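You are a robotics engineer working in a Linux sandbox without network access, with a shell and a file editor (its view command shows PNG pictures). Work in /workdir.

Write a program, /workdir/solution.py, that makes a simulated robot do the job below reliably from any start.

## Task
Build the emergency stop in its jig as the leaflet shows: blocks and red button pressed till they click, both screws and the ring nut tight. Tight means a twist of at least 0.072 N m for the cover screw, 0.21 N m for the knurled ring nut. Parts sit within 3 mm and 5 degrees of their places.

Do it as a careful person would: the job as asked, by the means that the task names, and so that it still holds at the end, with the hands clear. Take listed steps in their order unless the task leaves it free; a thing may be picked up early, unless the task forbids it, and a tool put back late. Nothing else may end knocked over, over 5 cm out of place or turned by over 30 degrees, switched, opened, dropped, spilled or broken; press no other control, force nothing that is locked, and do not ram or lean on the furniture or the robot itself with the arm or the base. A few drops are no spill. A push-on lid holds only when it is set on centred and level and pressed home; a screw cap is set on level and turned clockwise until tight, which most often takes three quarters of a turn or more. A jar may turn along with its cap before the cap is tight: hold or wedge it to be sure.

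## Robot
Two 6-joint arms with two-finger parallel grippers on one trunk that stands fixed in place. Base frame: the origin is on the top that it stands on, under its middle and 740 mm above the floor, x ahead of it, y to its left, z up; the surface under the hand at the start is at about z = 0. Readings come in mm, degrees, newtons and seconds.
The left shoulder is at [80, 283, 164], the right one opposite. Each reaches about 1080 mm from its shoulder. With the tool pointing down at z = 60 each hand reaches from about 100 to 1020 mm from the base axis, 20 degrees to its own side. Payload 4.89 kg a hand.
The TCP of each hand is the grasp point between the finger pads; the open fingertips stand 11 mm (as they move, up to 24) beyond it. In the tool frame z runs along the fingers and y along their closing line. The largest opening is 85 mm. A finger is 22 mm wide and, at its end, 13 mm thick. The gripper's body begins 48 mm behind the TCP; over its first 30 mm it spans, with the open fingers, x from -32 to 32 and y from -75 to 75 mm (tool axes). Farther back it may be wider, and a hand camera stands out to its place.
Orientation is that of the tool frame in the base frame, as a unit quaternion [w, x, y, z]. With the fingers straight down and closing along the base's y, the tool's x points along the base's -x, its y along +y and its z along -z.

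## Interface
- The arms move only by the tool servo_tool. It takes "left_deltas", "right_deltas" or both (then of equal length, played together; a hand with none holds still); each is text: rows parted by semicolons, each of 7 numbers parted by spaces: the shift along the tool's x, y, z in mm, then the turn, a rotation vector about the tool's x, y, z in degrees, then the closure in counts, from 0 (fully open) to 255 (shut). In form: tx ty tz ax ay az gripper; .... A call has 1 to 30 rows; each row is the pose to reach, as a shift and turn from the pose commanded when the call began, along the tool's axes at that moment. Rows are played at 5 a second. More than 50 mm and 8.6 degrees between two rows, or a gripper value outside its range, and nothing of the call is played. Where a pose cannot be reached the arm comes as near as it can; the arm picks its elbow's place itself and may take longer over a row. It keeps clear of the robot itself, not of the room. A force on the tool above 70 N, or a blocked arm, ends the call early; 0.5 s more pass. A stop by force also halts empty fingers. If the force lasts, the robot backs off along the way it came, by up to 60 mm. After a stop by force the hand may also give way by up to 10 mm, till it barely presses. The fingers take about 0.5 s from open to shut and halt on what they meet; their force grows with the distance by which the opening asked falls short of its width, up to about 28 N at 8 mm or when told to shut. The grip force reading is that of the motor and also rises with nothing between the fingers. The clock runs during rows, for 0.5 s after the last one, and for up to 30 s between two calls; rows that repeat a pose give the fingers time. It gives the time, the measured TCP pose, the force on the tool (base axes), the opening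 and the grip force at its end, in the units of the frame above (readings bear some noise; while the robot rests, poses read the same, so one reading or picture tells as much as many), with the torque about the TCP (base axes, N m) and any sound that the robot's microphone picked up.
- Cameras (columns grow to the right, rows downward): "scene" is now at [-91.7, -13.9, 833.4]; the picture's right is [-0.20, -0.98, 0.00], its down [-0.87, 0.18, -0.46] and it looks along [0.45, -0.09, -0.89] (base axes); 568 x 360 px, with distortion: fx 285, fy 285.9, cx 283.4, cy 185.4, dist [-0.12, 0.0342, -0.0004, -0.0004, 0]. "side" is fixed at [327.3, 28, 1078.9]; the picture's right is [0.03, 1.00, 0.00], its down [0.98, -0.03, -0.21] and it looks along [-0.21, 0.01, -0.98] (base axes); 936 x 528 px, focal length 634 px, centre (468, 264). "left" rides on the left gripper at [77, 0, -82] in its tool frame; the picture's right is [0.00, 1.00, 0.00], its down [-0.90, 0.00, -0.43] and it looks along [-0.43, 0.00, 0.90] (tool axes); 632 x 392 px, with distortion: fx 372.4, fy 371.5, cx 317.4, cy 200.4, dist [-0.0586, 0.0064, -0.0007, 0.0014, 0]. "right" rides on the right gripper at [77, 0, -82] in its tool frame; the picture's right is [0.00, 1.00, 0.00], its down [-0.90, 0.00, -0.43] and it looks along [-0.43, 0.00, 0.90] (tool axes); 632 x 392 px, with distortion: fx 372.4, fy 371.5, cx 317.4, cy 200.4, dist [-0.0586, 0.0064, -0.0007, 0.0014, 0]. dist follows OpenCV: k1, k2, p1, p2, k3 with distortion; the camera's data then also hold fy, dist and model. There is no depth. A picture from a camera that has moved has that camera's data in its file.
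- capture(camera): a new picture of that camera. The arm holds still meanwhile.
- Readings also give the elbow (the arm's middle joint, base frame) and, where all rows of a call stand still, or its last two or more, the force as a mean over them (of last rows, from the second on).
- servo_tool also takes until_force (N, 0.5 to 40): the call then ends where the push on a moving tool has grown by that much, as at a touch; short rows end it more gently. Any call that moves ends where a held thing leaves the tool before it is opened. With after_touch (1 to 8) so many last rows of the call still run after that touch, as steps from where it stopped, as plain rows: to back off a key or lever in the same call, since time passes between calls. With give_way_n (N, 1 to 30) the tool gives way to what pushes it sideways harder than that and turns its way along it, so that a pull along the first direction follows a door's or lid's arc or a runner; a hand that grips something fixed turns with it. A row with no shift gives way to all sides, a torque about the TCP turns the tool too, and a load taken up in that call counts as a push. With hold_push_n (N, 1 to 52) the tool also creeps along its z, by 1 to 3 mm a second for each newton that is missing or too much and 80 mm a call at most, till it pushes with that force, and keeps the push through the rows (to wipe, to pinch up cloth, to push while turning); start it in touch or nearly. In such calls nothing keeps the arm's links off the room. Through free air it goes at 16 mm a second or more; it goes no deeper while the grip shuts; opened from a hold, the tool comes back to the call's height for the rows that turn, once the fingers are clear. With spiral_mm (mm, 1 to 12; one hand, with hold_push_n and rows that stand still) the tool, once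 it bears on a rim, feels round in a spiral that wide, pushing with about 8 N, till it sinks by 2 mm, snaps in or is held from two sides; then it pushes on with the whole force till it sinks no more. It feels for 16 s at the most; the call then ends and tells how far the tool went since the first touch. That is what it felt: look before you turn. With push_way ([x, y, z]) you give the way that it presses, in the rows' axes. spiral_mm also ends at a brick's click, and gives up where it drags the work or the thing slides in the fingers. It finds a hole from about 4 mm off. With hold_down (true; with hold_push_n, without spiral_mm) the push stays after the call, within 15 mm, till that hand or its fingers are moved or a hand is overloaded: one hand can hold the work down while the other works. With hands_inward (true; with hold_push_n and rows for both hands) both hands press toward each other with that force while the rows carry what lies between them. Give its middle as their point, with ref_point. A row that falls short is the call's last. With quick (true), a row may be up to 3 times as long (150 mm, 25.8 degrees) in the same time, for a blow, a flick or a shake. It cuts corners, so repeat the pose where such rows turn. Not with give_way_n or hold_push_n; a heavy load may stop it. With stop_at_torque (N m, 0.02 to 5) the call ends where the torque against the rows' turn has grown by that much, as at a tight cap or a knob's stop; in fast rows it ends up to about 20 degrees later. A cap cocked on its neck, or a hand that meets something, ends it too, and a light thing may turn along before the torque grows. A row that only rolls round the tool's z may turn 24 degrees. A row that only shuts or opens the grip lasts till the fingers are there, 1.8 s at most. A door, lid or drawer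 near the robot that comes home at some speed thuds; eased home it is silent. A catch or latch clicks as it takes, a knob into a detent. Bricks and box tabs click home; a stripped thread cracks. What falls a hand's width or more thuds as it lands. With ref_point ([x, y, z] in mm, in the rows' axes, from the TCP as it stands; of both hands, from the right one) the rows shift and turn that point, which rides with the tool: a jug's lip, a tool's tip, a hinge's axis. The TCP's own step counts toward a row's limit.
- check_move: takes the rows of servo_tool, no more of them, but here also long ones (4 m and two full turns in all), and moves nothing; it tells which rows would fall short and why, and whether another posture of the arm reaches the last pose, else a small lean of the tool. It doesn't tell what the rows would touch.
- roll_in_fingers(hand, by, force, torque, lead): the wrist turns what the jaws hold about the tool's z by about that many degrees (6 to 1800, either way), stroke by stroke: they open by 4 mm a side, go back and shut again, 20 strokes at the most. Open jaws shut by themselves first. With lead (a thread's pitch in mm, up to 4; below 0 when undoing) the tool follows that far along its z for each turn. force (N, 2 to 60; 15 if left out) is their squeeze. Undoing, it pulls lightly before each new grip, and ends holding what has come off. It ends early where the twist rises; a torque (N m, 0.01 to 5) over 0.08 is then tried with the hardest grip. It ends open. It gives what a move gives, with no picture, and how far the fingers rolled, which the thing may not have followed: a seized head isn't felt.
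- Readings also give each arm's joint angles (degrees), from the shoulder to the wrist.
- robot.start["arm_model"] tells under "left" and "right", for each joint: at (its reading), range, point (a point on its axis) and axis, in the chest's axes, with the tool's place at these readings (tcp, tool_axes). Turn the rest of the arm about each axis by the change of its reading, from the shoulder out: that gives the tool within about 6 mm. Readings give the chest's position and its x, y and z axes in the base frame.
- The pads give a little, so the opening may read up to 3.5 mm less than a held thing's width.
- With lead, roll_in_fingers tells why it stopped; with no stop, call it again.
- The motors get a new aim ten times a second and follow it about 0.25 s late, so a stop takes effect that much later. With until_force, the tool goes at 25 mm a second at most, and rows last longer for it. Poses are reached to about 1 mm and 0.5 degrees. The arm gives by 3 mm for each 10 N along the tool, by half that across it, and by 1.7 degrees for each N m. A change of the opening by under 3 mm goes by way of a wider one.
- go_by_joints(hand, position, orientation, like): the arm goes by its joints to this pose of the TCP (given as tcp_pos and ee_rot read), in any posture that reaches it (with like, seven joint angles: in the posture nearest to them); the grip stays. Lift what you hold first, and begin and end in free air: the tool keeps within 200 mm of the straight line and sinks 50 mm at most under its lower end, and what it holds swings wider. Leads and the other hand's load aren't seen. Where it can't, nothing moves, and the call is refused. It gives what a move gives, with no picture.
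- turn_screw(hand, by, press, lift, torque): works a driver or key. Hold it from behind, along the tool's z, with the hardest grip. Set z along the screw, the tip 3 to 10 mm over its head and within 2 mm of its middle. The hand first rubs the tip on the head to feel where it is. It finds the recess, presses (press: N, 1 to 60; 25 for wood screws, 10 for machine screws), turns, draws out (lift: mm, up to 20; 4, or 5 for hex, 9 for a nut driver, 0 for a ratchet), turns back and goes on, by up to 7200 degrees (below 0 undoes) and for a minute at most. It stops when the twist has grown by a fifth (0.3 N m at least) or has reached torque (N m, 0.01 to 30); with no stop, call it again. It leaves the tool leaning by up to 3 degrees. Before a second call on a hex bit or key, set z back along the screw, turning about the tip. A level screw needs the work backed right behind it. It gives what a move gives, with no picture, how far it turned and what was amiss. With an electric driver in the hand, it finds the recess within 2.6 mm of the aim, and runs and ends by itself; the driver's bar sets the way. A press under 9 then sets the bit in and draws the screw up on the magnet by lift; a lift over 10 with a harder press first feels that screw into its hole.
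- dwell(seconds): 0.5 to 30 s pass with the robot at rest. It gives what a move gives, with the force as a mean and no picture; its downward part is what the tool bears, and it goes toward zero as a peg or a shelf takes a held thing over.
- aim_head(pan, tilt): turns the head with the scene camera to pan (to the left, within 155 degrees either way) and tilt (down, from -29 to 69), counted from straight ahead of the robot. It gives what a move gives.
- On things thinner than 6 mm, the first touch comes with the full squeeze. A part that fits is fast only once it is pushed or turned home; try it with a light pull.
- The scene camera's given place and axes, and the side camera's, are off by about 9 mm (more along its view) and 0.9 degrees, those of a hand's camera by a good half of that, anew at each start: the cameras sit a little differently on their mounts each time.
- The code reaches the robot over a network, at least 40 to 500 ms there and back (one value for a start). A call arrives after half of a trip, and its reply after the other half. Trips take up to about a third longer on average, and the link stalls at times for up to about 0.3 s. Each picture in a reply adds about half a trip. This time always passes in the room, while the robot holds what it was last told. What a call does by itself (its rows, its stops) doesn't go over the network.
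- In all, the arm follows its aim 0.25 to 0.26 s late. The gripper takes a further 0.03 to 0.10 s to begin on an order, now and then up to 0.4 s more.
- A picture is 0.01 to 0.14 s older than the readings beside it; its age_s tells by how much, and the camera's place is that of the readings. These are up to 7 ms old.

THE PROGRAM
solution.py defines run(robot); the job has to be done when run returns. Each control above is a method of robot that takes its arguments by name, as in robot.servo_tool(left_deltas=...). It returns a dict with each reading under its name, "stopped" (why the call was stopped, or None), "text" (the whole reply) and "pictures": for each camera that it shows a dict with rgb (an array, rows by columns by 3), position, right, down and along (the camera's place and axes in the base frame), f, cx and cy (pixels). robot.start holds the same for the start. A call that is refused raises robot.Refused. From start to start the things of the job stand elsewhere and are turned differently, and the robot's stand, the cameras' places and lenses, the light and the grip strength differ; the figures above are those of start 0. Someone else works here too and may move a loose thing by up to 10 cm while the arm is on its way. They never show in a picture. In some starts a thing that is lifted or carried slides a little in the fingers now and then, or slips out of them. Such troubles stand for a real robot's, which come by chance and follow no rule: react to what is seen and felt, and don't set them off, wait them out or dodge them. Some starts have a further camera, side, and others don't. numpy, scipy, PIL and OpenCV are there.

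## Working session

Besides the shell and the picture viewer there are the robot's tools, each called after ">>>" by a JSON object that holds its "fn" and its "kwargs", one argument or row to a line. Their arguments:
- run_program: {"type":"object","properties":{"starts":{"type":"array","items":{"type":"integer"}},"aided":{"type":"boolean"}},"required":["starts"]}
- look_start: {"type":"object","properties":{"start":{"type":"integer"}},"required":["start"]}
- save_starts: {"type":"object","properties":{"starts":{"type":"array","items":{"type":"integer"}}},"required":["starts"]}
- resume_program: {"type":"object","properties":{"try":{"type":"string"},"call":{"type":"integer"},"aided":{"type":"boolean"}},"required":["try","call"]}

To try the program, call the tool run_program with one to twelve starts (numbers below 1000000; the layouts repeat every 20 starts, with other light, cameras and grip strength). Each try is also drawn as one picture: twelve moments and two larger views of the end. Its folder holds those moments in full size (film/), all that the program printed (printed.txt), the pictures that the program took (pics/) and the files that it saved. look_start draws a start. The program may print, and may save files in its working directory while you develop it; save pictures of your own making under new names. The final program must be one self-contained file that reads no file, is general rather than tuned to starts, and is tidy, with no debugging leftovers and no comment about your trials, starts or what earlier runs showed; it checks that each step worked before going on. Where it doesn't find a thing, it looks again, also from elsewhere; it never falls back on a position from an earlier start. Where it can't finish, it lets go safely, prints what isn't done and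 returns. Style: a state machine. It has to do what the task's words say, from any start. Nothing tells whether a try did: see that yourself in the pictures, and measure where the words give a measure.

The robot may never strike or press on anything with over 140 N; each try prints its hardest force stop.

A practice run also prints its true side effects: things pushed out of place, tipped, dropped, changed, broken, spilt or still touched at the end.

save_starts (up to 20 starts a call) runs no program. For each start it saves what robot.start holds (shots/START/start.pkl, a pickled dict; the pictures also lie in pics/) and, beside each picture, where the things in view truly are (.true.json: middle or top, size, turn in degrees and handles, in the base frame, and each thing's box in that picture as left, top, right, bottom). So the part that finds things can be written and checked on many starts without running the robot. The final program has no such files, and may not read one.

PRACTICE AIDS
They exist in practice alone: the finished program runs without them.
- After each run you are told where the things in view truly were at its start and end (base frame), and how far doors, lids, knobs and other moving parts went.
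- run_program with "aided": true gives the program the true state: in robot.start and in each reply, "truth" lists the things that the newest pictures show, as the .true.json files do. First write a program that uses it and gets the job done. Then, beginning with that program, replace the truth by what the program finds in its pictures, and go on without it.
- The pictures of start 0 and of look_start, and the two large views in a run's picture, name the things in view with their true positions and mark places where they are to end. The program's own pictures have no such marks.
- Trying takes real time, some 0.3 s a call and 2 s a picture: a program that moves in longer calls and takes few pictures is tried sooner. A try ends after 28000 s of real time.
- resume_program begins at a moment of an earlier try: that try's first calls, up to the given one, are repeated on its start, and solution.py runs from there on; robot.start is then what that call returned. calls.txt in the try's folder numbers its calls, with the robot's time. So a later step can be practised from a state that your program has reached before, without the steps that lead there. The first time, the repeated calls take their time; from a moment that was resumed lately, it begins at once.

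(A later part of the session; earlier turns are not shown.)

```bash
cd /workdir && cat src/d_vision.py
```

```text
# ------------------------------------------------------------------ vision

def camera_pose(picture):
    u, _, vt = np.linalg.svd(np.c_[picture["right"], picture["down"], picture["along"]])
    return Pose(np.array(picture["position"], float), u @ vt)


def finger_solids(opening):
    tip, pad = fingertip(opening), opening / 2
    return [solid for s in BOTH for solid in (Solid(tip - 40, tip, 11, 6.5, y=s * (pad + 6.5)),
                                              Solid(tip - 62, tip - 22, 14, 9, y=s * (pad + 13)),
                                              Solid(tip - 68, tip - 38, 18, 17, y=s * (pad + 17)))]


class View:
    """A picture from a hand's camera; sight tells for each pixel how far the robot itself lets it see."""

    def __init__(self, picture, arm, robot_spheres):
        self.rgb, self.arm, self.tool = picture["rgb"].astype(np.float32), arm, arm.pose
        self.size = vec(*self.rgb.shape[1::-1])
        self.focal = vec(picture["f"], picture.get("fy", picture["f"]))
        self.centre = vec(picture["cx"], picture["cy"])
        self.dist = np.array(picture.get("dist", np.zeros(5)), float)
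        fingers = self.paint(self.tool.apply(s.corners) for s in finger_solids(arm.width))
        self.sight = np.full(fingers.shape, np.inf, np.float32)
        spheres = zip(self.pose.inv().apply(robot_spheres[0]), robot_spheres[1])
        for centre, radius in sorted(spheres, key=lambda s: -s[0][2]):
            if centre[2] > 1.5 * radius and norm(centre[:2]) < 1.3 * centre[2] + radius:
                u, v = self.pixels(centre[None])[0]
                cv2.circle(self.sight, (int(u), int(v)), int(self.focal[0] * (radius + 14) / centre[2]),
                           centre[2] - 0.3 * radius, -1)
        self.sight[cv2.dilate(fingers, np.ones((5, 5), np.uint8)) > 0] = 0
        self.blind = np.isfinite(self.sight).astype(np.uint8)

    @property
    def pose(self):
        return self.tool @ self.arm.mount

    @cached_property
    def colours(self):
        """Masks of the colours, judged against the green of the bench."""
        rgb = cv2.GaussianBlur(self.rgb, (0, 0), 0.8) + 4
        greenish = 3 * rgb[..., 1] > 1.1 * rgb.sum(2)
        bench = np.median(rgb[greenish], axis=0) if greenish.mean() > 0.01 else vec(80, 100, 86)
        r, g, b = np.log(rgb / bench).transpose(2, 0, 1)
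        light, r, b = (r + g + b) / 3, r - g, b - g
        red = (r > 0.42) & (r + 0.6 * b > 0.5)
        neutral = (np.hypot(r - 0.2, b - 0.14) < 0.13) & (r + b > 0.17) & (self.blind == 0)
        return {"bench": np.hypot(r, b) < 0.1, "red": red, "green": (r + b < -0.16) & (r < 0),
                "yellow": (b < -0.42) & (np.abs(r - 0.33) < 0.18) & (light > -0.5),
                "wood": (r > 0.22) & (r - b > 0.36) & ~red, "blue": (b - 0.5 * r > 0.28) & (self.blind == 0),
                "grey": neutral, "white": neutral & (light > -0.3) & (r - b > 0.08),
                "steel": (r - b < 0.36) & (r + b > 0.17) & (b < 0.25) & ~red & (self.blind == 0),
                "black": (neutral & (light < 0.2)) | ((light < -1) & (r > 0.1) & ~red & (self.blind == 0))}

    def pixels(self, points):
        """Where points given in the camera's frame show."""
        k1, k2, p1, p2, k3 = self.dist
        x, y = (points[:, :2] / np.maximum(points[:, 2:], 5)).T
        r = np.minimum(x * x + y * y, 2.0)
        gain = 1 + r * (k1 + r * (k2 + r * k3))
        return np.c_[x * gain + 2 * p1 * x * y + p2 * (r + 2 * x * x),
                     y * gain + 2 * p2 * x * y + p1 * (r + 2 * y * y)] * self.focal + self.centre

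    def project(self, points):
        return self.pixels(self.pose.inv().apply(points))

    def hit(self, pixel, z):
        """The point at height z that shows at this pixel, or None."""
        lens = np.array([[self.focal[0], 0, self.centre[0]], [0, self.focal[1], self.centre[1]], UP])
        pose = self.pose
        ray = pose.R @ np.append(cv2.undistortPoints(np.reshape(pixel, (1, 1, 2)), lens, self.dist), 1)
        return pose.p + ray * (z - pose.p[2]) / ray[2] if ray[2] < -0.3 else None

    def paint(self, clouds):
        """A mask of the convex outlines of these sets of points."""
        mask = np.zeros(self.rgb.shape[:2], np.uint8)
        for cloud in clouds:
            fill_outline(mask, self.project(cloud))
        return mask

    def shows(self, points):
        """Whether points given in the camera's frame are in sight."""
        pixels = self.pixels(points)
        u, v = np.clip(pixels, 0, self.size - 1).astype(int).T
        return ((pixels > 6) & (pixels < self.size - 7)).all(1) & (points[:, 2] < self.sight[v, u])

    def nearest_edges(self, pixels, normals, reach):
        """For each pixel: how far along its normal the likeliest edge lies, and how strong it is."""
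        steps, profiles = np.arange(-reach - 2.5, reach + 2.6, 0.5), 0
        for side in (-1, 0, 1):
            spots = pixels[:, None] + steps[:, None] * normals[:, None] + side * (normals[:, ::-1] * (1, -1))[:, None]
            profiles += cv2.remap(self.rgb, spots.astype(np.float32), None, cv2.INTER_CUBIC,
                                  borderMode=cv2.BORDER_REPLICATE) / 3
        slope = 2 * norm(gaussian_filter1d(profiles, 1.2, axis=1, order=1)) * 110 / max(self.rgb[::8, ::8].mean(), 40)
        before, here, after = slope[:, :-2], slope[:, 1:-1], slope[:, 2:]
        steps = steps[1:-1]
        peaks = here * ((here > before) & (here >= after) & (np.abs(steps) <= reach))
        best = np.arange(len(pixels)), (np.sqrt(peaks) * np.exp(-0.5 * (steps / reach) ** 2)).argmax(1)
        between = 0.5 * (before - after)[best] / np.minimum((before - 2 * here + after)[best], -1e-6)
        return steps[best[1]] + 0.5 * np.clip(between, -1, 1), peaks[best]


def fill_outline(mask, pixels, value=1):
    corners = np.round(np.clip(pixels, -3000, 3000) * 16).astype(np.int32)
    cv2.fillConvexPoly(mask, cv2.convexHull(corners), value, shift=4)


@dataclass
class Sighting:
    """A shape in a view; place(x) gives the poses of camera and shape for the unknowns x."""
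    view: View
    shape: Shape
    place: callable
    covers: list = ()       # things that may stand before it

    def in_camera(self, x):
        eye, pose = self.place(x)
        return eye.inv() @ pose

    def matches(self, x, reach):
        """The shape's edge points in sight, with the pixels, normals and weights of the edges found for them."""
        view, (eye, pose), seen = self.view, self.place(x), self.in_camera(x)
        points, along = self.shape.edges(seen.inv().p)
        pixels = view.pixels(seen.apply(points))
        normals = unit(view.pixels(seen.apply(points + 0.2 * along)) - pixels)[:, ::-1] * (-1, 1)
        keep = view.shows(seen.apply(points))
        for thing in self.covers:
            keep &= ~thing.hides(pose.apply(points), eye.p)
        if not keep.any():
            return points[keep], pixels[keep], normals[keep], np.zeros(0)
        offsets, strengths = view.nearest_edges(pixels[keep], normals[keep], reach)
        weights = np.clip((strengths - 3) / 12, 0, 1)
        return points[keep], pixels[keep] + offsets[:, None] * normals[keep], normals[keep], weights


def misses(sightings, found, x):
    """How far each edge point lies from the edge found for it, in pixels."""
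    return [((s.view.pixels(s.in_camera(x).apply(points)) - pixels) * normals).sum(1)
            for s, (points, pixels, normals, _) in zip(sightings, found)]


def adjust(sightings, found, x, spread, reach):
    """One robust Gauss-Newton step for unknowns that are zero, give or take spread."""
    first, *moved = [np.concatenate(misses(sightings, found, x + e)) for e in (0, *0.01 * np.eye(len(x)))]
    slopes, prior = (np.array(moved) - first).T / 0.01, 0.25 / np.square(spread)
    weights, step = np.concatenate([f[3] for f in found]), 0 * x
    for scale in np.geomspace(reach, max(0.3, reach / 5), 6):
        weighted = slopes.T * weights / (1 + ((first + slopes @ step) / scale) ** 2)
        step = -np.linalg.solve(weighted @ slopes + np.diag(prior), weighted @ first + prior * x)
    return x + step


def fit_edges(sightings, spread, reaches=(5, 3, 2, 1.5), x=None):
    """The unknowns that lay the shapes' edges on those in the pictures, and for each
    sighting the share of its edge points that then agree."""
    x = np.zeros(len(spread)) if x is None else x
    for reach in reaches:
        found = [s.matches(x, reach) for s in sightings]
        x = adjust(sightings, found, x, spread, reach)
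    return x, [float((np.minimum(3 * f[3], 1) * (np.abs(m) < 0.8)).sum() / (len(m) + 2))
               for m, f in zip(misses(sightings, found, x), found)]


def slid(pose, x):
    """The pose moved over the bench by x[0], x[1] and turned about the vertical by x[2]."""
    return pose.turned(x[2] * UP).shifted(vec(x[0], x[1], 0))


def nudged(pose, x):
    """The pose shifted by x[:3] and turned by x[3:6] in its own axes."""
    return pose @ Pose(x[:3], turn(x[3:6]))


def best_fit(sighting, spread, starts, reaches=(3, 2, 1.5)):
    """Fits from one start after another, till the edges agree well; gives the best unknowns and agreement."""
    best = None, -1.0
    for start in starts:
        x, (agreement,) = fit_edges([sighting], spread, reaches, np.array(start, float))
        if agreement > best[1] + 0.03:
            best = x, agreement
        if agreement > 0.7:
            break
    return best


def refine(view, shape, pose, covers=()):
    """The pose on the bench that fits the picture's edges best, and how well they agree."""
    eye = view.pose
    starts = [0 * UP] + [norm(eye.p - pose.p) / 60 * toward(pose.yaw + a) for a in (0, 180, 90, 270)]
    x, agreement = best_fit(Sighting(view, shape, lambda x: (eye, slid(pose, x)), covers), (4, 4, 8), starts)
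    return slid(pose, x), agreement


def fit_held(view, shape, pose, search):
    """The pose in the tool frame of a thing between the pads, and its agreement.
    With search, it may have slid or swung by several mm."""
    pivot, down = vec(0, 0, 15), -view.tool.R[2] * (1, 0, 1)
    step = math.degrees(2.5 / norm(pose.apply(shape.corners) - pivot).max())    # moves its far end by 2.5 mm

    def held(x):
        return pose.turned(step * x[3:6], pivot).shifted(x[:3] + 2.5 * x[6] * down)

    sighting = Sighting(view, shape, lambda x: (view.arm.mount, held(x)))
    x, agreement = best_fit(sighting, (0.5, 0.3, 0.5, 0.3, 0.3, 0.15, 0.1), [np.zeros(7)])
    if search and agreement < 0.7:
        starts = sorted(itertools.product(range(-3, 4), range(-1, 4)), key=lambda s: abs(s[0]) + abs(s[1]))
        other = best_fit(sighting, (0.5, 0.3, 0.5, 0.5, 2, 0.15, 2), [(0, 0, 0, 0, a, 0, b) for a, b in starts])
        if other[0][6] < 3.6 and other[1] - 0.015 * (abs(other[0][4]) + abs(other[0][6])) > agreement + 0.05:
            x, agreement = other
    return held(x), agreement


def fit_height(view, shape, seat, covers):
    """How far a part stands above its seat, and how well the edges then agree."""
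    sighting = Sighting(view, shape, lambda x: (view.pose, seat.shifted(x)), covers)
    x, agreement = best_fit(sighting, (0.3, 0.3, 4), [z * UP for z in (0, 2.5, 5, 8)])
    return x[2], agreement


def calibrate(arm, views, rough, jig, case):
    """Fits the camera's place on the hand to views of the jig (rough: its pose as each view has it).
    Gives that place, the poses of jig and case, and how well each view agrees."""
    found = []
    for view, pose in zip(views, rough):
        alone = Sighting(view, JIG, lambda x, view=view, pose=pose: (view.pose, nudged(pose, x)))
        found.append(alone.matches(fit_edges([alone], (6, 6, 10, 1, 1, 2), (12, 8, 5, 3, 2))[0], 1.5))

    def sightings(shape, place):
        return [Sighting(v, shape, lambda x, v=v: (v.tool @ nudged(arm.mount, x), place(x))) for v in views]

    def jig_at(x):
        return slid(jig, x[6:9])

    def case_at(x):
        return slid(case, x[6:9] + x[9:12])

    x, spread = np.zeros(12), (5, 5, 8, 1, 1, 1, 10, 10, 3, 0.7, 0.7, 0.7)
    for reach in (30, 10, 3):
        x = adjust(sightings(JIG, jig_at), found, x, spread, reach)
    x, agreements = fit_edges(sightings(JIG, jig_at) + sightings(CASE, case_at), spread, (3, 2, 1.5, 1.5), x)
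    return nudged(arm.mount, x), jig_at(x), case_at(x), np.reshape(agreements, (2, -1))


# ----------------------------------------------------------------- finding

STANDING, ON_SIDE, ON_END, UPSIDE_DOWN = (0, 0, 0), (90, 0, 0), (0, 90, 0), (180, 0, 0)
RESTS = {JIG: [STANDING], TRAY: [STANDING], LEAFLET: [(0, 26, 0)], DRIVER: [(0, 87.5, 0)],
         CONTACT: [STANDING, ON_SIDE, ON_END], TERMINAL: [STANDING, ON_SIDE, ON_END, UPSIDE_DOWN],
         COVER: [STANDING, ON_END, ON_SIDE], RING: [STANDING], NUT: [STANDING, ON_END],
         SCREW: [(0, 87, 0)], BUTTON: [(0, 60, 0), UPSIDE_DOWN]}
NEUTRALS = ("grey", "steel", "black", "white")
IN_TRAY = {SCREW: -25.0, RING: 12.0, NUT: 0.0, BUTTON: -10.0}     # a part's foot above the tray's top, in its holder


@dataclass
class Find:
    pose: Pose
    overlap: float
    ground: float
    likely: float           # a bonus for the way of resting
    agreement: float = 0.0
    heads: list = ()        # for each screw head of the shape that should show: whether it does

    @property
    def score(self):
        return self.overlap + 0.4 * self.agreement + self.likely + 0.3 * (np.mean(self.heads or 0.5) - 0.5)

    def credible(self, shape):
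        return self.score > 0.85 and self.agreement > (0.3 if shape in (DRIVER, SCREW) else 0.55)


def resting(shape, axes):
    """The pose with these axes in which the shape rests on the bench, with its middle over the origin."""
    x, y, _ = axes @ shape.middle
    return Pose(-vec(x, y, (shape.corners @ axes[2]).min()), axes)


def climb(shape, pose, score):
    """The best pose on the bench near this one, by steps that get smaller, and its score."""
    best, turns = score(pose), shape.period > 0 or pose.tilt > 5
    step = np.clip(0.06 * np.ptp(shape.corners, axis=0).max(), 3, 40)
    for size in step * 0.5 ** np.arange(4):
        for _ in range(12):
            tries = [pose.shifted(size * toward(a)) for a in (0, 90, 180, 270)]
            tries += [pose.turned(s * size / step * 8 * UP, pose.apply(shape.middle)) for s in BOTH if turns]
            scores = [score(q) for q in tries]
            if max(scores) <= best:
                break
            best, pose = max(scores), tries[int(np.argmax(scores))]
    return pose, best


class Finder:
    """Looks in one view for a shape, by laying its outline on the patches of its colour."""

    def __init__(self, view, shape, others):
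        self.view, self.shape, self.others = view, shape, others
        self.solids = [s for s in shape.bodies if s.colour == shape.colour]
        self.to_camera = view.pose.inv()
        self.unseen = 0.03 if shape is LEAFLET else 0.25    # how much a hidden part of the outline counts against it
        taken = view.paint(t.pose.apply(s.corners) for t in others if t.shape is not TRAY for s in t.shape.bodies
                           if (t.shape is LEAFLET or s.colour == shape.colour or shape.colour in NEUTRALS)
                           and self.to_camera.apply(t.pose.apply(s.corners))[:, 2].min() > 10)
        taken = cv2.dilate(taken, np.ones((7, 7), np.uint8))
        own = (view.colours[shape.colour] & (taken == 0)).astype(np.uint8)
        own = cv2.morphologyEx(own, cv2.MORPH_CLOSE, np.ones((3, 3), np.uint8))
        self.patches = cv2.findContours(own, cv2.RETR_EXTERNAL, cv2.CHAIN_APPROX_SIMPLE)[0]
        self.own = cv2.drawContours(own, self.patches, -1, 1, -1)
        self.ground = view.colours["bench"] | view.colours["wood"]
        against = np.where((view.blind | taken) > 0, self.unseen, np.where(self.ground, 1.0, 0.45))
        self.against = (against * (1 - self.own)).astype(np.float32)

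    def outlines(self, pose, ground):
        return [self.view.pixels(self.to_camera.apply(np.maximum(pose.apply(s.corners), (-1e4, -1e4, ground))))
                for s in self.solids]

    def overlap(self, pose, ground):
        shared, joined = self.areas(pose, ground)
        return shared / joined

    def areas(self, pose, ground):
        """The shared and the joined area of the outline and the pixels of its colour in and near it."""
        outlines = self.outlines(pose, ground)
        low, high = np.vstack(outlines).min(0), np.vstack(outlines).max(0)
        band = int(np.clip(0.25 * min(np.ptp(o, axis=0).max() for o in outlines), 3, 60))
        (u0, v0), (u1, v1) = np.clip([low - band, high + band + 1], 0, self.view.size).astype(int)
        if u1 - u0 < 4 or v1 - v0 < 4:
            return 0.0, 1.0
        inside = np.zeros((v1 - v0, u1 - u0), np.uint8)
        for outline in outlines:
            fill_outline(inside, outline - (u0, v0))
        own, seen = self.own[v0:v1, u0:u1], cv2.countNonZero(inside)
        near = cv2.dilate(inside, np.ones((2 * band + 1, 2 * band + 1), np.uint8))
        whole = seen if (low > 0).all() and (high < self.view.size).all() else max(seen, area_of(outlines))
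        against = cv2.mean(self.against[v0:v1, u0:u1], inside)[0] * seen + self.unseen * (whole - seen)
        return cv2.countNonZero(own & inside), cv2.countNonZero(own & near) + against + 1

    def rests(self, pixel):
        """The ways that the shape may rest where this pixel shows: (pose, height of the ground, bonus)."""
        shape, ground, rests = self.shape, 0.0, []
        for base in self.others:
            if base.shape in (TRAY, JIG) and shape not in (TRAY, JIG, LEAFLET):
                top = base.shape.solids[0]
                spot = self.view.hit(pixel, top.z1 + 10)
                if spot is not None and (np.abs(base.pose.inv().apply(spot)[:2]) < top.half[:2] + 3).all():
                    ground = top.z1
                    if base.shape is TRAY and shape in IN_TRAY:
                        rests.append((upright(z=ground + IN_TRAY[shape], yaw=base.pose.yaw), ground, 0.1))
        for tilt in RESTS[shape]:
            rests.append((resting(shape, turn(tilt)).raised(ground), ground, -0.05 * (tilt != RESTS[shape][0])))
        return rests

    def finds_at(self, pixel, area):
        finds = []
        for rest, ground, likely in self.rests(pixel):
            period = 360 if rest.tilt > 5 else self.shape.period
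            starts = []
            for solid in self.solids if self.shape is DRIVER else [max(self.solids, key=lambda s: s.half.prod())]:
                spot = self.view.hit(pixel, max(rest.apply(solid.middle)[2], ground + 2))
                if spot is None or norm(spot[:2]) > 700:
                    continue
                pose = rest.shifted((spot - rest.apply(solid.middle)) * (1 - UP))
                if self.unseen / 2 < area / max(area_of(self.outlines(pose, ground)), 1) < 5:
                    starts += [pose.turned(yaw * UP, spot) for yaw in np.arange(0, max(period, 1), 20)]
            if self.shape is LEAFLET:   # it faces the robot's work
                starts = [q for q in starts if abs(wrap(q.yaw - bearing(q.p - self.others[0].pose.p))) < 60]
            starts.sort(key=lambda q: -self.overlap(q, ground))
            chosen = starts[:1] + [q for q in starts[1:] if q.angle_to(starts[0]) > 50][:1]
            finds += [Find(*climb(self.shape, q, lambda q: self.overlap(q, ground)), ground, likely) for q in chosen]
        return finds

    def on_bench(self, patch):
        """Whether bench or wood shows round the patch."""
        rim = cv2.drawContours(np.zeros_like(self.own), [patch], -1, 1, 21) > self.own
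        return self.ground[rim].mean() > 0.15

    def covers(self, pose):
        return [t for t in self.others if norm(t.middle - pose.p) < 220]

    def heads(self, pose):
        """For each screw head on the shape that is near and faces the camera: whether another colour shows there."""
        points = [s.middle for s in self.shape.solids if s.flat and s.colour == "steel"]
        seen = self.to_camera @ pose
        points = seen.apply(np.reshape(points, (-1, 3)))
        points = points[self.view.shows(points) & (norm(points) < 290) & (unit(points) @ seen.R[:, 2] < -0.4)]
        u, v = np.round(self.view.pixels(points)).astype(int).T
        return list(~self.view.colours[self.shape.colour][v, u])

    def refined(self, find):
        pose, agreement = refine(self.view, self.shape, find.pose, self.covers(find.pose))
        overlap = self.overlap(pose, find.ground)
        if overlap >= find.overlap - 0.08:
            find = replace(find, pose=pose, overlap=max(overlap, find.overlap))
        return replace(find, agreement=agreement, heads=self.heads(find.pose))

    def finds(self, near=None, within=150.0):
        """The likely poses of the shape in the view (near a point, if one is given), best first."""
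        finds = []
        patches = (p for p in sorted(self.patches, key=cv2.contourArea, reverse=True)
                   if cv2.contourArea(p) >= 8 and self.on_bench(p))
        for moments in map(cv2.moments, itertools.islice(patches, 12)):
            pixel = vec(moments["m10"], moments["m01"]) / moments["m00"]
            spot = self.view.hit(pixel, 25)
            if spot is not None and (near is None or norm((spot - near)[:2]) < within):
                finds += self.finds_at(pixel, moments["m00"])
        finds = sorted((f for f in finds if f.overlap > 0.35), key=lambda f: -f.overlap - f.likely)[:6]
        return sorted(map(self.refined, finds), key=lambda f: -f.score)

    def again(self, thing):
        """The find at the place where the thing is thought to be."""
        return self.refined(Find(thing.pose, self.overlap(thing.pose, thing.ground), thing.ground, 0.05))


def seen_by_all(finders, find):
    """The find as it fits the views of all these finders together."""
    sightings = [Sighting(f.view, f.shape, lambda x, f=f: (f.view.pose, slid(find.pose, x)), f.covers(find.pose))
                 for f in finders]
    x, agreements = fit_edges(sightings, (4, 4, 8))
    pose = slid(find.pose, x)
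    shared, joined = np.sum([finder.areas(pose, find.ground) for finder in finders], axis=0)
    return replace(find, pose=pose, overlap=shared / joined, heads=[h for f in finders for h in f.heads(pose)],
                   agreement=np.average(agreements, weights=np.add(agreements, 0.3)))


def area_of(outlines):
    return sum(cv2.contourArea(cv2.convexHull(o.astype(np.float32))) for o in outlines)


def find_leaflet(views, jig):
    """The pose of the standing leaflet, of which each view may show only a part, or None."""
    finders, fits = [Finder(view, LEAFLET, [jig]) for view in views], []

    def overlap(pose):
        shared, joined = np.sum([finder.areas(pose, 0.0) for finder in finders], axis=0)
        return shared / joined

    def printed(pose):
        return sum((v.paint([pose.apply(LEAFLET.corners)]) & v.colours["yellow"]).sum() for v in views) > 40

    for rough in [find.pose for finder in finders for find in finder.finds()[:2] if printed(find.pose)]:
        sightings = [Sighting(v, LEAFLET, lambda x, v=v: (v.pose, slid(rough, x))) for v in views]
        x, agreements = fit_edges(sightings, (20, 20, 8), (30, 20, 12, 8, 5, 3, 2))
        fits.append((overlap(slid(rough, x)) + 0.5 * max(agreements), slid(rough, x)))
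    return max(fits, key=lambda fit: fit[0])[1] if fits else None
```

```bash
cd /workdir && cat src/c_kin.py dev/lib.py dev/sub.py lg.sh; ls; ls runs 2>/dev/null | tail -20
```

```text
# ------------------------------------------------- arm model and obstacles

SIDE = {"left": 1, "right": -1}
OTHER = {"left": "right", "right": "left"}
UPPER_ARM, FOREARM, WRIST_STEP, TOOL_LENGTH = 425.0, 392.0, 100.0, 242.0
UPPER_ARM_OFFSET, FOREARM_OFFSET, WRIST_OFFSET = 138.0, 7.0, 134.0
ROLL_LIMIT = 172.0
ROOM = (vec(-300, -745, -100), vec(715, 745, 1300))


def fingertip(opening):
    """How far the fingertips stand beyond the TCP."""
    return float(np.interp(opening, [0, 20, 42, 58, 72, 85], [24, 24.2, 22.3, 19.5, 15.8, 11]))


def gripper_spheres(opening):
    """The gripper with its camera as spheres in the tool frame."""
    tip, pad = fingertip(opening), opening / 2
    chains = [beads([0, 0, -140], [0, 0, -95], 40, 3), beads([0, 0, -70], [0, 0, -70], 30, 1),
              beads([40, 0, -110], [79, 0, -92], 19, 3), beads([-42, 0, -102], [-42, 0, -82], 20, 2)]
    for s in BOTH:
        chains += [beads([0, s * 30, -68], [0, s * 58, -74], 20, 3),
                   beads([0, s * 60, -58], [0, s * 62, -44], 17, 2),
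                   beads([0, s * (pad + 17), tip - 42], [0, s * (pad + 24), tip - 52], 15, 2)]
        for x in BOTH:
            chains += [beads([4.5 * x, s * (pad + 6.5), tip - 6.5], [4.5 * x, s * (pad + 7.5), tip - 30], 6.5, 4),
                       beads([10 * x, s * (pad + 1), tip - 1], [10 * x, s * (pad + 12), tip - 1], 1, 2)]
    return join(chains)


MAST = join([beads([0, 0, 20], [0, 0, 60], 50, 2), beads([0, 0, 100], [-160, 0, 780], 30, 24),
             beads([-150, 0, 850], [-150, 0, 850], 130, 1)])
MAST_BAR = Solid(93, 113, 109, 25, x=-30)


def column(base):
    return beads(base - 120 * UP, base + 15 * UP, 62, 4)


class Skeleton:
    """One arm with its elbow up, for a row of tool poses (p: n x 3, R: n x 3 x 3)."""

    def __init__(self, hand, base, p, R):
        s, z_tool = SIDE[hand], R[:, :, 2]
        self.base, self.p, self.R = base, p, R
        self.wrist3 = p - TOOL_LENGTH * z_tool
        d = self.wrist3 - base
        radius = np.hypot(d[:, 0], d[:, 1])
        heading = np.arctan2(d[:, 1], d[:, 0]) + s * np.arcsin(np.minimum(WRIST_OFFSET / radius, 1))
        ahead = np.c_[np.cos(heading), np.sin(heading), 0 * heading]
        self.aside = s * np.c_[np.sin(heading), -np.cos(heading), 0 * heading]
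        step = unit(s * np.cross(self.aside, z_tool))
        self.wrist2 = self.wrist3 - WRIST_STEP * step
        self.wrist1 = self.wrist2 - WRIST_OFFSET * self.aside
        out, up = ((self.wrist1 - base) * ahead).sum(1), self.wrist1[:, 2] - base[2]
        span = np.clip(np.hypot(out, up), 40, UPPER_ARM + FOREARM)
        shoulder = np.arctan2(out, up) - np.arccos(np.clip(
            (span**2 + UPPER_ARM**2 - FOREARM**2) / (2 * span * UPPER_ARM), -1, 1))
        self.elbow = base + UPPER_ARM * (np.sin(shoulder)[:, None] * ahead + np.cos(shoulder)[:, None] * UP)
        self.heading = np.degrees(heading)
        self.roll = np.degrees(np.arctan2((np.cross(step, R[:, :, 0]) * z_tool).sum(1),
                                          -(step * R[:, :, 0]).sum(1)))
        self.reachable = ((radius > WRIST_OFFSET + 25) & (span > 135) & (span < 805)
                          & (np.degrees(shoulder) > -90) & (np.abs(self.roll) < ROLL_LIMIT)
                          & (np.abs(self.heading) < 160) & (np.abs((self.aside * z_tool).sum(1)) < 0.9))

    def spheres(self, tool):
        """Groups of spheres: column and upper arm, forearm, wrist, gripper."""
        side, base, z_tool = self.aside, np.broadcast_to(self.base, self.p.shape), self.R[:, :, 2]
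        upper = join([column(base), beads(base + 50 * side, base + 152 * side, 62, 4),
                      beads(base + UPPER_ARM_OFFSET * side, self.elbow + UPPER_ARM_OFFSET * side, 52, 11)])
        fore = join([beads(self.elbow + 25 * side, self.elbow + 148 * side, 58, 4),
                     beads(self.elbow + FOREARM_OFFSET * side, self.wrist1 + FOREARM_OFFSET * side, 41, 12),
                     beads(self.wrist1 - 14 * side, self.wrist1 + 50 * side, 42, 3)])
        step = unit(self.wrist3 - self.wrist2)
        wrist = join([beads(self.wrist2 - 50 * side, self.wrist2, 42, 2),
                      beads(self.wrist2 - 12 * step, self.wrist3, 42, 4),
                      beads(self.wrist3 - 20 * z_tool, self.wrist3 + 75 * z_tool, 42, 4)])
        gripper = (self.p[:, None] + tool[0] @ self.R.transpose(0, 2, 1), tool[1])
        return upper, fore, wrist, gripper

import glob,os,json,pickle,time,sys
for f in sorted(glob.glob('/workdir/src/*.py'))+['/workdir/dev/truth.py']: exec(compile(open(f).read(),f,'exec'))
np.set_printoptions(precision=2,suppress=True,linewidth=170)
class Fake:
    """Kinematic stand-in for the robot."""
    class Refused(Exception): pass
    def __init__(s,start):
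        s.start=start; s.now=dict(start); s.n=0; s.rows=0
    def servo_tool(s,**kw):
        s.n+=1
        for h in SIDE:
            if h+'_deltas' in kw:
                rows=np.array([r.split() for r in kw[h+'_deltas'].split(';')],float); s.rows+=len(rows)
                P=[Pose(vec(0,0,0),np.eye(3))]+[Pose(r[:3],turn(r[3:6])) for r in rows]
                for a,b in zip(P,P[1:]): assert norm(a.p-b.p)<50 and a.angle_to(b)<8.6,(norm(a.p-b.p),a.angle_to(b))
                q=Pose(np.array(s.now[h+'_tcp_pos']),Rotation.from_quat(np.roll(s.now[h+'_ee_rot'],-1)).as_matrix())@P[-1]
                s.now[h+'_tcp_pos']=list(q.p); s.now[h+'_ee_rot']=list(np.roll(Rotation.from_matrix(q.R).as_quat(),1)); s.now[h+'_width']=85-rows[-1,6]/3
        s.now['stopped']=None; s.now['text']=''
        return dict(s.now)
def start_truth(s):
    T=[]
    for f in glob.glob(f'/workdir/shots/{s}/pics/*.true.json'): T+=json.load(open(f))['things']
    return T
def tyaw(q): return round(bearing((turn(-swing(-UP,q.R[:,2]))@q.R@DOWNWARD)[:,0]))
def rundir(s): return glob.glob(f'/workdir/runs/03[012]_start{s}')[0]
DRV={2:(57,198,78),3:(256,-220,-103),8:(31,228,77),11:(99,131,89),15:(265,-199,-99),16:(81,238,72),17:(23,206,63)}
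LEAF={2:(-196,-12,90),8:(-177,-96,90),16:(-174,49,86),17:(-189,82,94)}
def load_rig(s):
    st=pickle.load(open(rundir(s)+'/start.pkl','rb')); T=start_truth(s)
    if s in DRV: T.append(dict(name='driver',centre=[*DRV[s][:2],15],yaw=DRV[s][2]))
    if s in LEAF: T.append(dict(name='leaflet',centre=[*LEAF[s][:2],133],yaw=LEAF[s][2]))
    rig=Rig(Fake(st),true_things(T)); rig.floor=0; rig.dir=rundir(s)
    f=f'/workdir/dev/mount{s}.pkl'
    rig.good={h:Pose(*v) for h,v in pickle.load(open(f,'rb')).items()} if os.path.exists(f) else None
    return rig
def load_view(rig,name):
    o=pickle.load(open(name if '/' in name else f'{rig.dir}/{name}.pkl','rb')); rig.readings.update(o['readings']); a=rig.arms[o['hand']]; a.opening=0
    v=a.view_of(o['picture']); v.truth=o.get('truth'); return v
def overlay(v,items,sc=2,box=None,blind=False):
    im=v.rgb[:,:,::-1].astype(np.uint8).copy()
    if blind: cv2.drawContours(im,cv2.findContours(v.blind,cv2.RETR_LIST,cv2.CHAIN_APPROX_NONE)[0],-1,(0,255,255),1)
    im=cv2.resize(im,None,fx=sc,fy=sc,interpolation=cv2.INTER_CUBIC); U=[]
    for shape,pose in items:
        uv=v.project(pose.apply(shape.edges(pose.inv().apply(v.pose.p))[0])); U.append(uv)
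        for q in uv: cv2.circle(im,tuple(np.round(((np.clip(q,-999,999)+.5)*sc-.5)*8).astype(int)),8,(255,0,255),-1,cv2.LINE_AA,3)
    if box:
        c=np.clip(((U[0].min(0)+U[0].max(0))/2*sc).astype(int),0,(v.size*sc).astype(int)); im=cv2.copyMakeBorder(im,box,box,box,box,0); im=im[c[1]+box//2:c[1]+box//2+box,c[0]+box//2:c[0]+box//2+box]
    return im
def sheet(ims,cols,f='/workdir/v/a.png'):
    ims=list(ims)
    while len(ims)%cols: ims.append(ims[0]*0)
    cv2.imwrite(f,np.vstack([np.hstack(ims[i:i+cols]) for i in range(0,len(ims),cols)]))
def run_view(f):
    """A saved picture as a View with its own mount; also its load."""
    o=pickle.load(open(f,'rb')); d=os.path.dirname(f)
    if d not in RIGS: RIGS[d]=Rig(Fake(pickle.load(open(d+'/start.pkl','rb'))),[])
    rig=RIGS[d]; rig.readings.update(o['readings']); a=rig.arms[o['hand']]; a.opening=0; a.mount=Pose(*o['mount'])
    v=a.view_of(o['picture']); v.truth=o.get('truth'); v.load=o['load'] and (o['load'][0],Pose(*o['load'][1:])); return v
RIGS={}
def sub(f,a,b,n=1):
    f='/workdir/src/'+[x for x in __import__('os').listdir('/workdir/src') if x.startswith(f)][0] if len(f)==1 else f
    s=open(f).read(); assert s.count(a)>=1,(f,a); open(f,'w').write(s.replace(a,b) if n==0 else s.replace(a,b,n))
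def cut(f,a,b,new):
    f='/workdir/src/'+[x for x in __import__('os').listdir('/workdir/src') if x.startswith(f)][0] if len(f)==1 else f
    s=open(f).read(); i=s.index(a); j=s.index(b,i) if b else len(s); open(f,'w').write(s[:i]+new+s[j:])
#!/bin/bash
# lg.sh run_start FROM TO [width]: compact log
sed -n "/STEP $2 /,/STEP ${3:-ZZZ} /p" /workdir/runs/$1/log.txt | grep -v -E ' n1 .*g[0-9]+ *$| pic p| dwell ' | sed -e 's/the force on the tool changed by as much as was asked.*/F/; s/stopped in row/st/; s/  */ /g; s/until_force/uf/' -e "s/{'by.*}//; s/the twist at the wrist rose.*/TWIST/; s/fingers rolled/rolled/; s/ servo / /; s/'hold_push_n'/hp/; s/'stop_at_torque'/sat/" | cut -c1-${4:-220}
build.py
dev
lg.sh
mont.py
pics
runs
shots
solution.py
src
start0
t.py
tab.py
v
039_start14
039_start15
039_start16
039_start17
039_start5
039_start7
039_start8
039_start9
040_start102
040_start103
040_start108
040_start11
040_start117
040_start14
040_start16
040_start18
040_start19
040_start2
040_start3
040_start8
```

```bash
cd /workdir && for s in 3 11 14; do ./lg.sh 040_start$s SECOND_CONTACT TERMINAL 260 | grep -E -B3 -A3 'pop' | head -14; echo; done; grep -h -o 'heard:[^|]*' runs/04*/log.txt | sort | uniq -c | sort -rn | head
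```

```text
 held second contact block d[-0.5 -0.1 -0.4] rot[ 0.1 -0.2 -0. ] a0.74 at[-0. -0.2 48.7] tilt 0.4 TRUE [129. 60. 83.] y-89.0 t0 err [0.2 0.1 0.6]
 case [-0.66, -0.04, 0.0] -0.1
 #71 t202 l n11 [130. 57.9 72.8] y-90 l0.6 F[-1.4 0. -0.2] w32.0 g36 {'uf': 3.0} st 11 (left hand): F
 #73 t207 l n17 [129.8 58.7 59.3] y-90 l0.3 F[0. 0.1 0.6] w32.0 g37 {'uf': 12} heard: pop, snap | st 15 (left hand): F
 TAP second contact block True from [-1.4 0.3 17.1] to [-0.6 -0.1 0.6] tool[-0.1 -0.6 0. ]
 #74 t208 l n3 [129.8 58.7 59.2] y-90 l0.3 F[ 0.6 -0.5 0.4] w41.1 g0 
 #75 t210 l n3 [128.6 58.9 109.7] y-90 l0.1 F[-0.3 -0.4 0.1] w41.1 g0 

 held second contact block d[-0.6 -0.1 0.7] rot[-0.1 -0.8 -0.2] a0.73 at[-0.8 -0.1 50. ] tilt 0.8 TRUE [ 221. -110. 82.] y90.0 t0 err [-0.1 1.4 -0.5]
 case [-0.3, 0.2, 0.0] 0.08
 #70 t210 l n11 [ 219.8 -109.5 70.3] y90 l1.1 F[ 0.4 0. -0.5] w32.0 g30 {'uf': 3.0} 
 #72 t214 l n12 [ 219.4 -109.2 59.7] y90 l0.4 F[ 0.2 -0.9 0.6] w32.0 g30 {'uf': 12} heard: pop, snap | st 11 (left hand): F
 TAP second contact block True from [ 0.2 -0.6 10.4] to [-0.4 0.2 -0.3] tool[-0.2 0.4 -0. ]
 #73 t215 l n3 [ 219.4 -109. 59.7] y90 l0.9 F[ 0. -0.9 -0.5] w41.0 g0 
 #74 t217 l n3 [ 219.8 -109.9 108.8] y90 l0.9 F[ 0.3 -0.4 0.3] w41.0 g0 

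 held second contact block d[-0.2 -0.2 -0. ] rot[-0.1 -0. -0.2] a0.69 at[-0.3 -0.2 48.9] tilt 0.1 TRUE [130. 160. 83.] y91.0 t0 err [-0.1 -1. -0.2]
 case [0.09, -0.21, 0.0] 0.08
 #67 t181 l n11 [130.4 158.9 67.9] y-90 l0.2 F[-0.7 -0.5 -0.4] w31.7 g43 {'uf': 3.0} 
 #69 t184 l n12 [130.6 158.5 59.4] y-90 l0.3 F[-0.2 0.2 0.7] w31.7 g43 {'uf': 12} heard: snap, pop | st 10 (left hand): F
 TAP second contact block True from [ 0.4 -0.4 9.2] to [ 0.3 -0.9 0.5] tool[-0.9 0.3 0. ]
 #70 t186 l n3 [130.1 159.5 59.2] y-90 l0.2 F[-0.2 0.5 0.5] w40.9 g0 
 #71 t187 l n2 [129.3 159.9 109.5] y-90 l0.3 F[ 0.3 -0.2 -0.1] w40.9 g0 

     32 heard: snap 
      5 heard: pop, snap 
      4 heard: snap, pop 
      1 heard: thud 
      1 heard: pop 
```

```bash
cd /workdir && grep -n 'heard: pop *[|$]\|heard: pop $' runs/04*/log.txt | cut -c1-260; grep -c 'heard: .*pop' runs/03[789]*/log.txt | tr '\n' ' '; ls runs/040_start3 | grep job; cat build.py
```

```text
runs/040_start18/log.txt:152:  #102 t254 servo r n16 [106.1  42.   89.3] y73 l13.3 F[ 0.7 -0.6  1.6] w0.0 g18  heard: pop | stopped in row 5 (right hand): the held thing left the tool; the commanded pose is now the measured one
runs/038_start0/log.txt:1 runs/038_start1/log.txt:0 runs/038_start2/log.txt:1 runs/038_start3/log.txt:1 runs/038_start4/log.txt:0 runs/038_start6/log.txt:1 runs/039_start10/log.txt:0 runs/039_start11/log.txt:1 runs/039_start12/log.txt:1 runs/039_start13/log.txt:1 runs/039_start14/log.txt:1 runs/039_start15/log.txt:0 runs/039_start16/log.txt:1 runs/039_start17/log.txt:1 runs/039_start5/log.txt:1 runs/039_start7/log.txt:1 runs/039_start8/log.txt:1 runs/039_start9/log.txt:0 job_0000_SURVEY.pkl
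job_0040_FIRST_CONTACT.pkl
job_0058_SECOND_CONTACT.pkl
job_0076_TERMINAL.pkl
job_0128_COVER.pkl
job_0144_FIRST_SCREW.pkl
job_0160_RUN_FIRST_SCREW.pkl
job_0182_SECOND_SCREW.pkl
job_0196_RUN_SECOND_SCREW.pkl
job_0224_TIGHTEN_FIRST_SCREW.pkl
job_0299_TIGHTEN_SECOND_SCREW.pkl
job_0381_RETURN_DRIVER.pkl
job_0398_RING.pkl
job_0413_NUT.pkl
job_0434_TIGHTEN_NUT.pkl
job_0451_BUTTON.pkl
job_0466_INSPECT.pkl
import sys,glob
skip=[a[1:] for a in sys.argv[1:] if a.startswith('-')]
files=[f for f in sorted(glob.glob('/workdir/src/*.py')) if not any(k in f for k in skip)]+[a for a in sys.argv[1:] if not a.startswith('-')]
open('/workdir/solution.py','w').write(''.join(open(f).read() for f in files))
```

```bash
cd /workdir && ./lg.sh 040_start18 TERMINAL COVER 220 | sed -n 8,40p
```

```text
 #85 t226 r n16 [129.4 27. 109.1] y90 l15.9 F[-0.3 0.4 -0.3] w37.6 g26 
 held terminal block d[-1.3 -0.4 0.3] rot[0.2 0.5 0.4] a0.86 at[-6.5 -0.5 48.5] tilt 0.3 TRUE [129. 19. 82.] y90.0 t0 err [ 0.6 1.1 -1.4]
 case [0.23, 0.04, 0.0] -0.02
 #88 t230 r n11 [130. 25.3 66.7] y90 l15.4 F[ 0.2 -0.1 -0.3] w37.6 g26 {'uf': 3.0} 
 #90 t233 r n12 [130. 25.8 58.1] y90 l15.5 F[-1. -0.2 0.6] w37.6 g26 {'uf': 12} st 11 (right hand): F
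 #91 t236 r n9 [130.1 25.9 57.9] y90 l15.5 F[-1.2 0.5 1. ] w37.6 g26 {'uf': 24} st 8 (right hand): F
 TAP terminal block True from [ 0.3 -0.4 8.3] to [ 0.5 0.2 -0.6] tool[-0.2 -0.5 -0. ]
 #92 t237 r n2 [130.1 25.4 66.8] y90 l15.4 F[-0.5 0.9 -0.9] w37.6 g25 
 #94 t240 r n12 [129.6 25.9 57.7] y90 l15.5 F[0.8 0.4 0.8] w37.6 g25 {'uf': 12} st 11 (right hand): F
 #95 t242 r n8 [129.7 26.1 57.6] y90 l15.5 F[ 0.2 -0.7 1. ] w37.6 g25 {'uf': 24} st 7 (right hand): F
 TAP terminal block True from [-0.1 -0.2 8.7] to [ 0.1 0.4 -0.9] tool[-0.4 -0.1 -0.1]
 #96 t243 r n2 [129.8 25.8 67.6] y90 l15.5 F[ 0. 0.6 -1.4] w37.6 g25 
 #98 t247 r n12 [130.1 25.8 57.9] y90 l15.5 F[-0.2 0.3 1.4] w37.6 g25 {'uf': 12} st 11 (right hand): F
 #99 t249 r n8 [130.1 25.7 57.9] y90 l15.3 F[-1.5 2.3 2.7] w37.6 g25 {'uf': 24} st 7 (right hand): F
 TAP terminal block True from [0.1 0.1 9. ] to [ 0.5 0.2 -0.6] tool[-0.2 -0.5 -0. ]
 #100 t250 r n6 [130.1 25.2 67.7] y90 l15.2 F[-0.6 3.5 -2.7] w37.6 g25 {'give_way_n': 1.5} 
PRINT Trouble with the terminal block: the terminal block goes down but does not click
 #102 t254 r n16 [106.1 42. 89.3] y73 l13.3 F[ 0.7 -0.6 1.6] w0.0 g18 heard: pop | st 5 (right hand): the held thing left the tool; the commanded pose is now the measured one
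PRINT Trouble with emptying the right hand: the terminal block has left the right hand
STEP TERMINAL call 102 t254 real 445
 #103 t256 r n6 [102.2 38.6 101.3] y60 l0.6 F[-2.1 0.1 0.2] w85.1 g0 
 finds terminal block [(0.83, 0.57)]
 spot terminal block (array([139.9, 19.6, 37. ]), 8, 90)
 #105 t259 r n4 [131.8 9.9 157.1] y60 l0.3 F[ 0. -0.2 -0.2] w85.1 g0 
 #107 t263 r n14 [150.1 11. 161. ] y150 l0.3 F[-0.4 -0.7 -0.8] w85.1 g0 
 #109 t268 r n21 [132.8 26.3 161.8] y-14 l0.4 F[0. 1.6 0. ] w85.1 g0 
 #110 t269 r n4 [130.7 27. 161.7] y-30 l0.4 F[ 0.7 -0.5 0.3] w85.1 g0 
 examine terminal block None
 finds terminal block []
 spot terminal block False
 #112 t285 r n21 [110.5 36.1 111.2] y134 l0.1 F[-1. -0.3 -0.1] w85.1 g0 
 #113 t286 r n4 [108.2 37.2 106.5] y150 l0.1 F[ 0.5 -0.2 -0.6] w85.1 g0 
 finds terminal block [(0.89, 0.67), (0.89, 0.67)]
```

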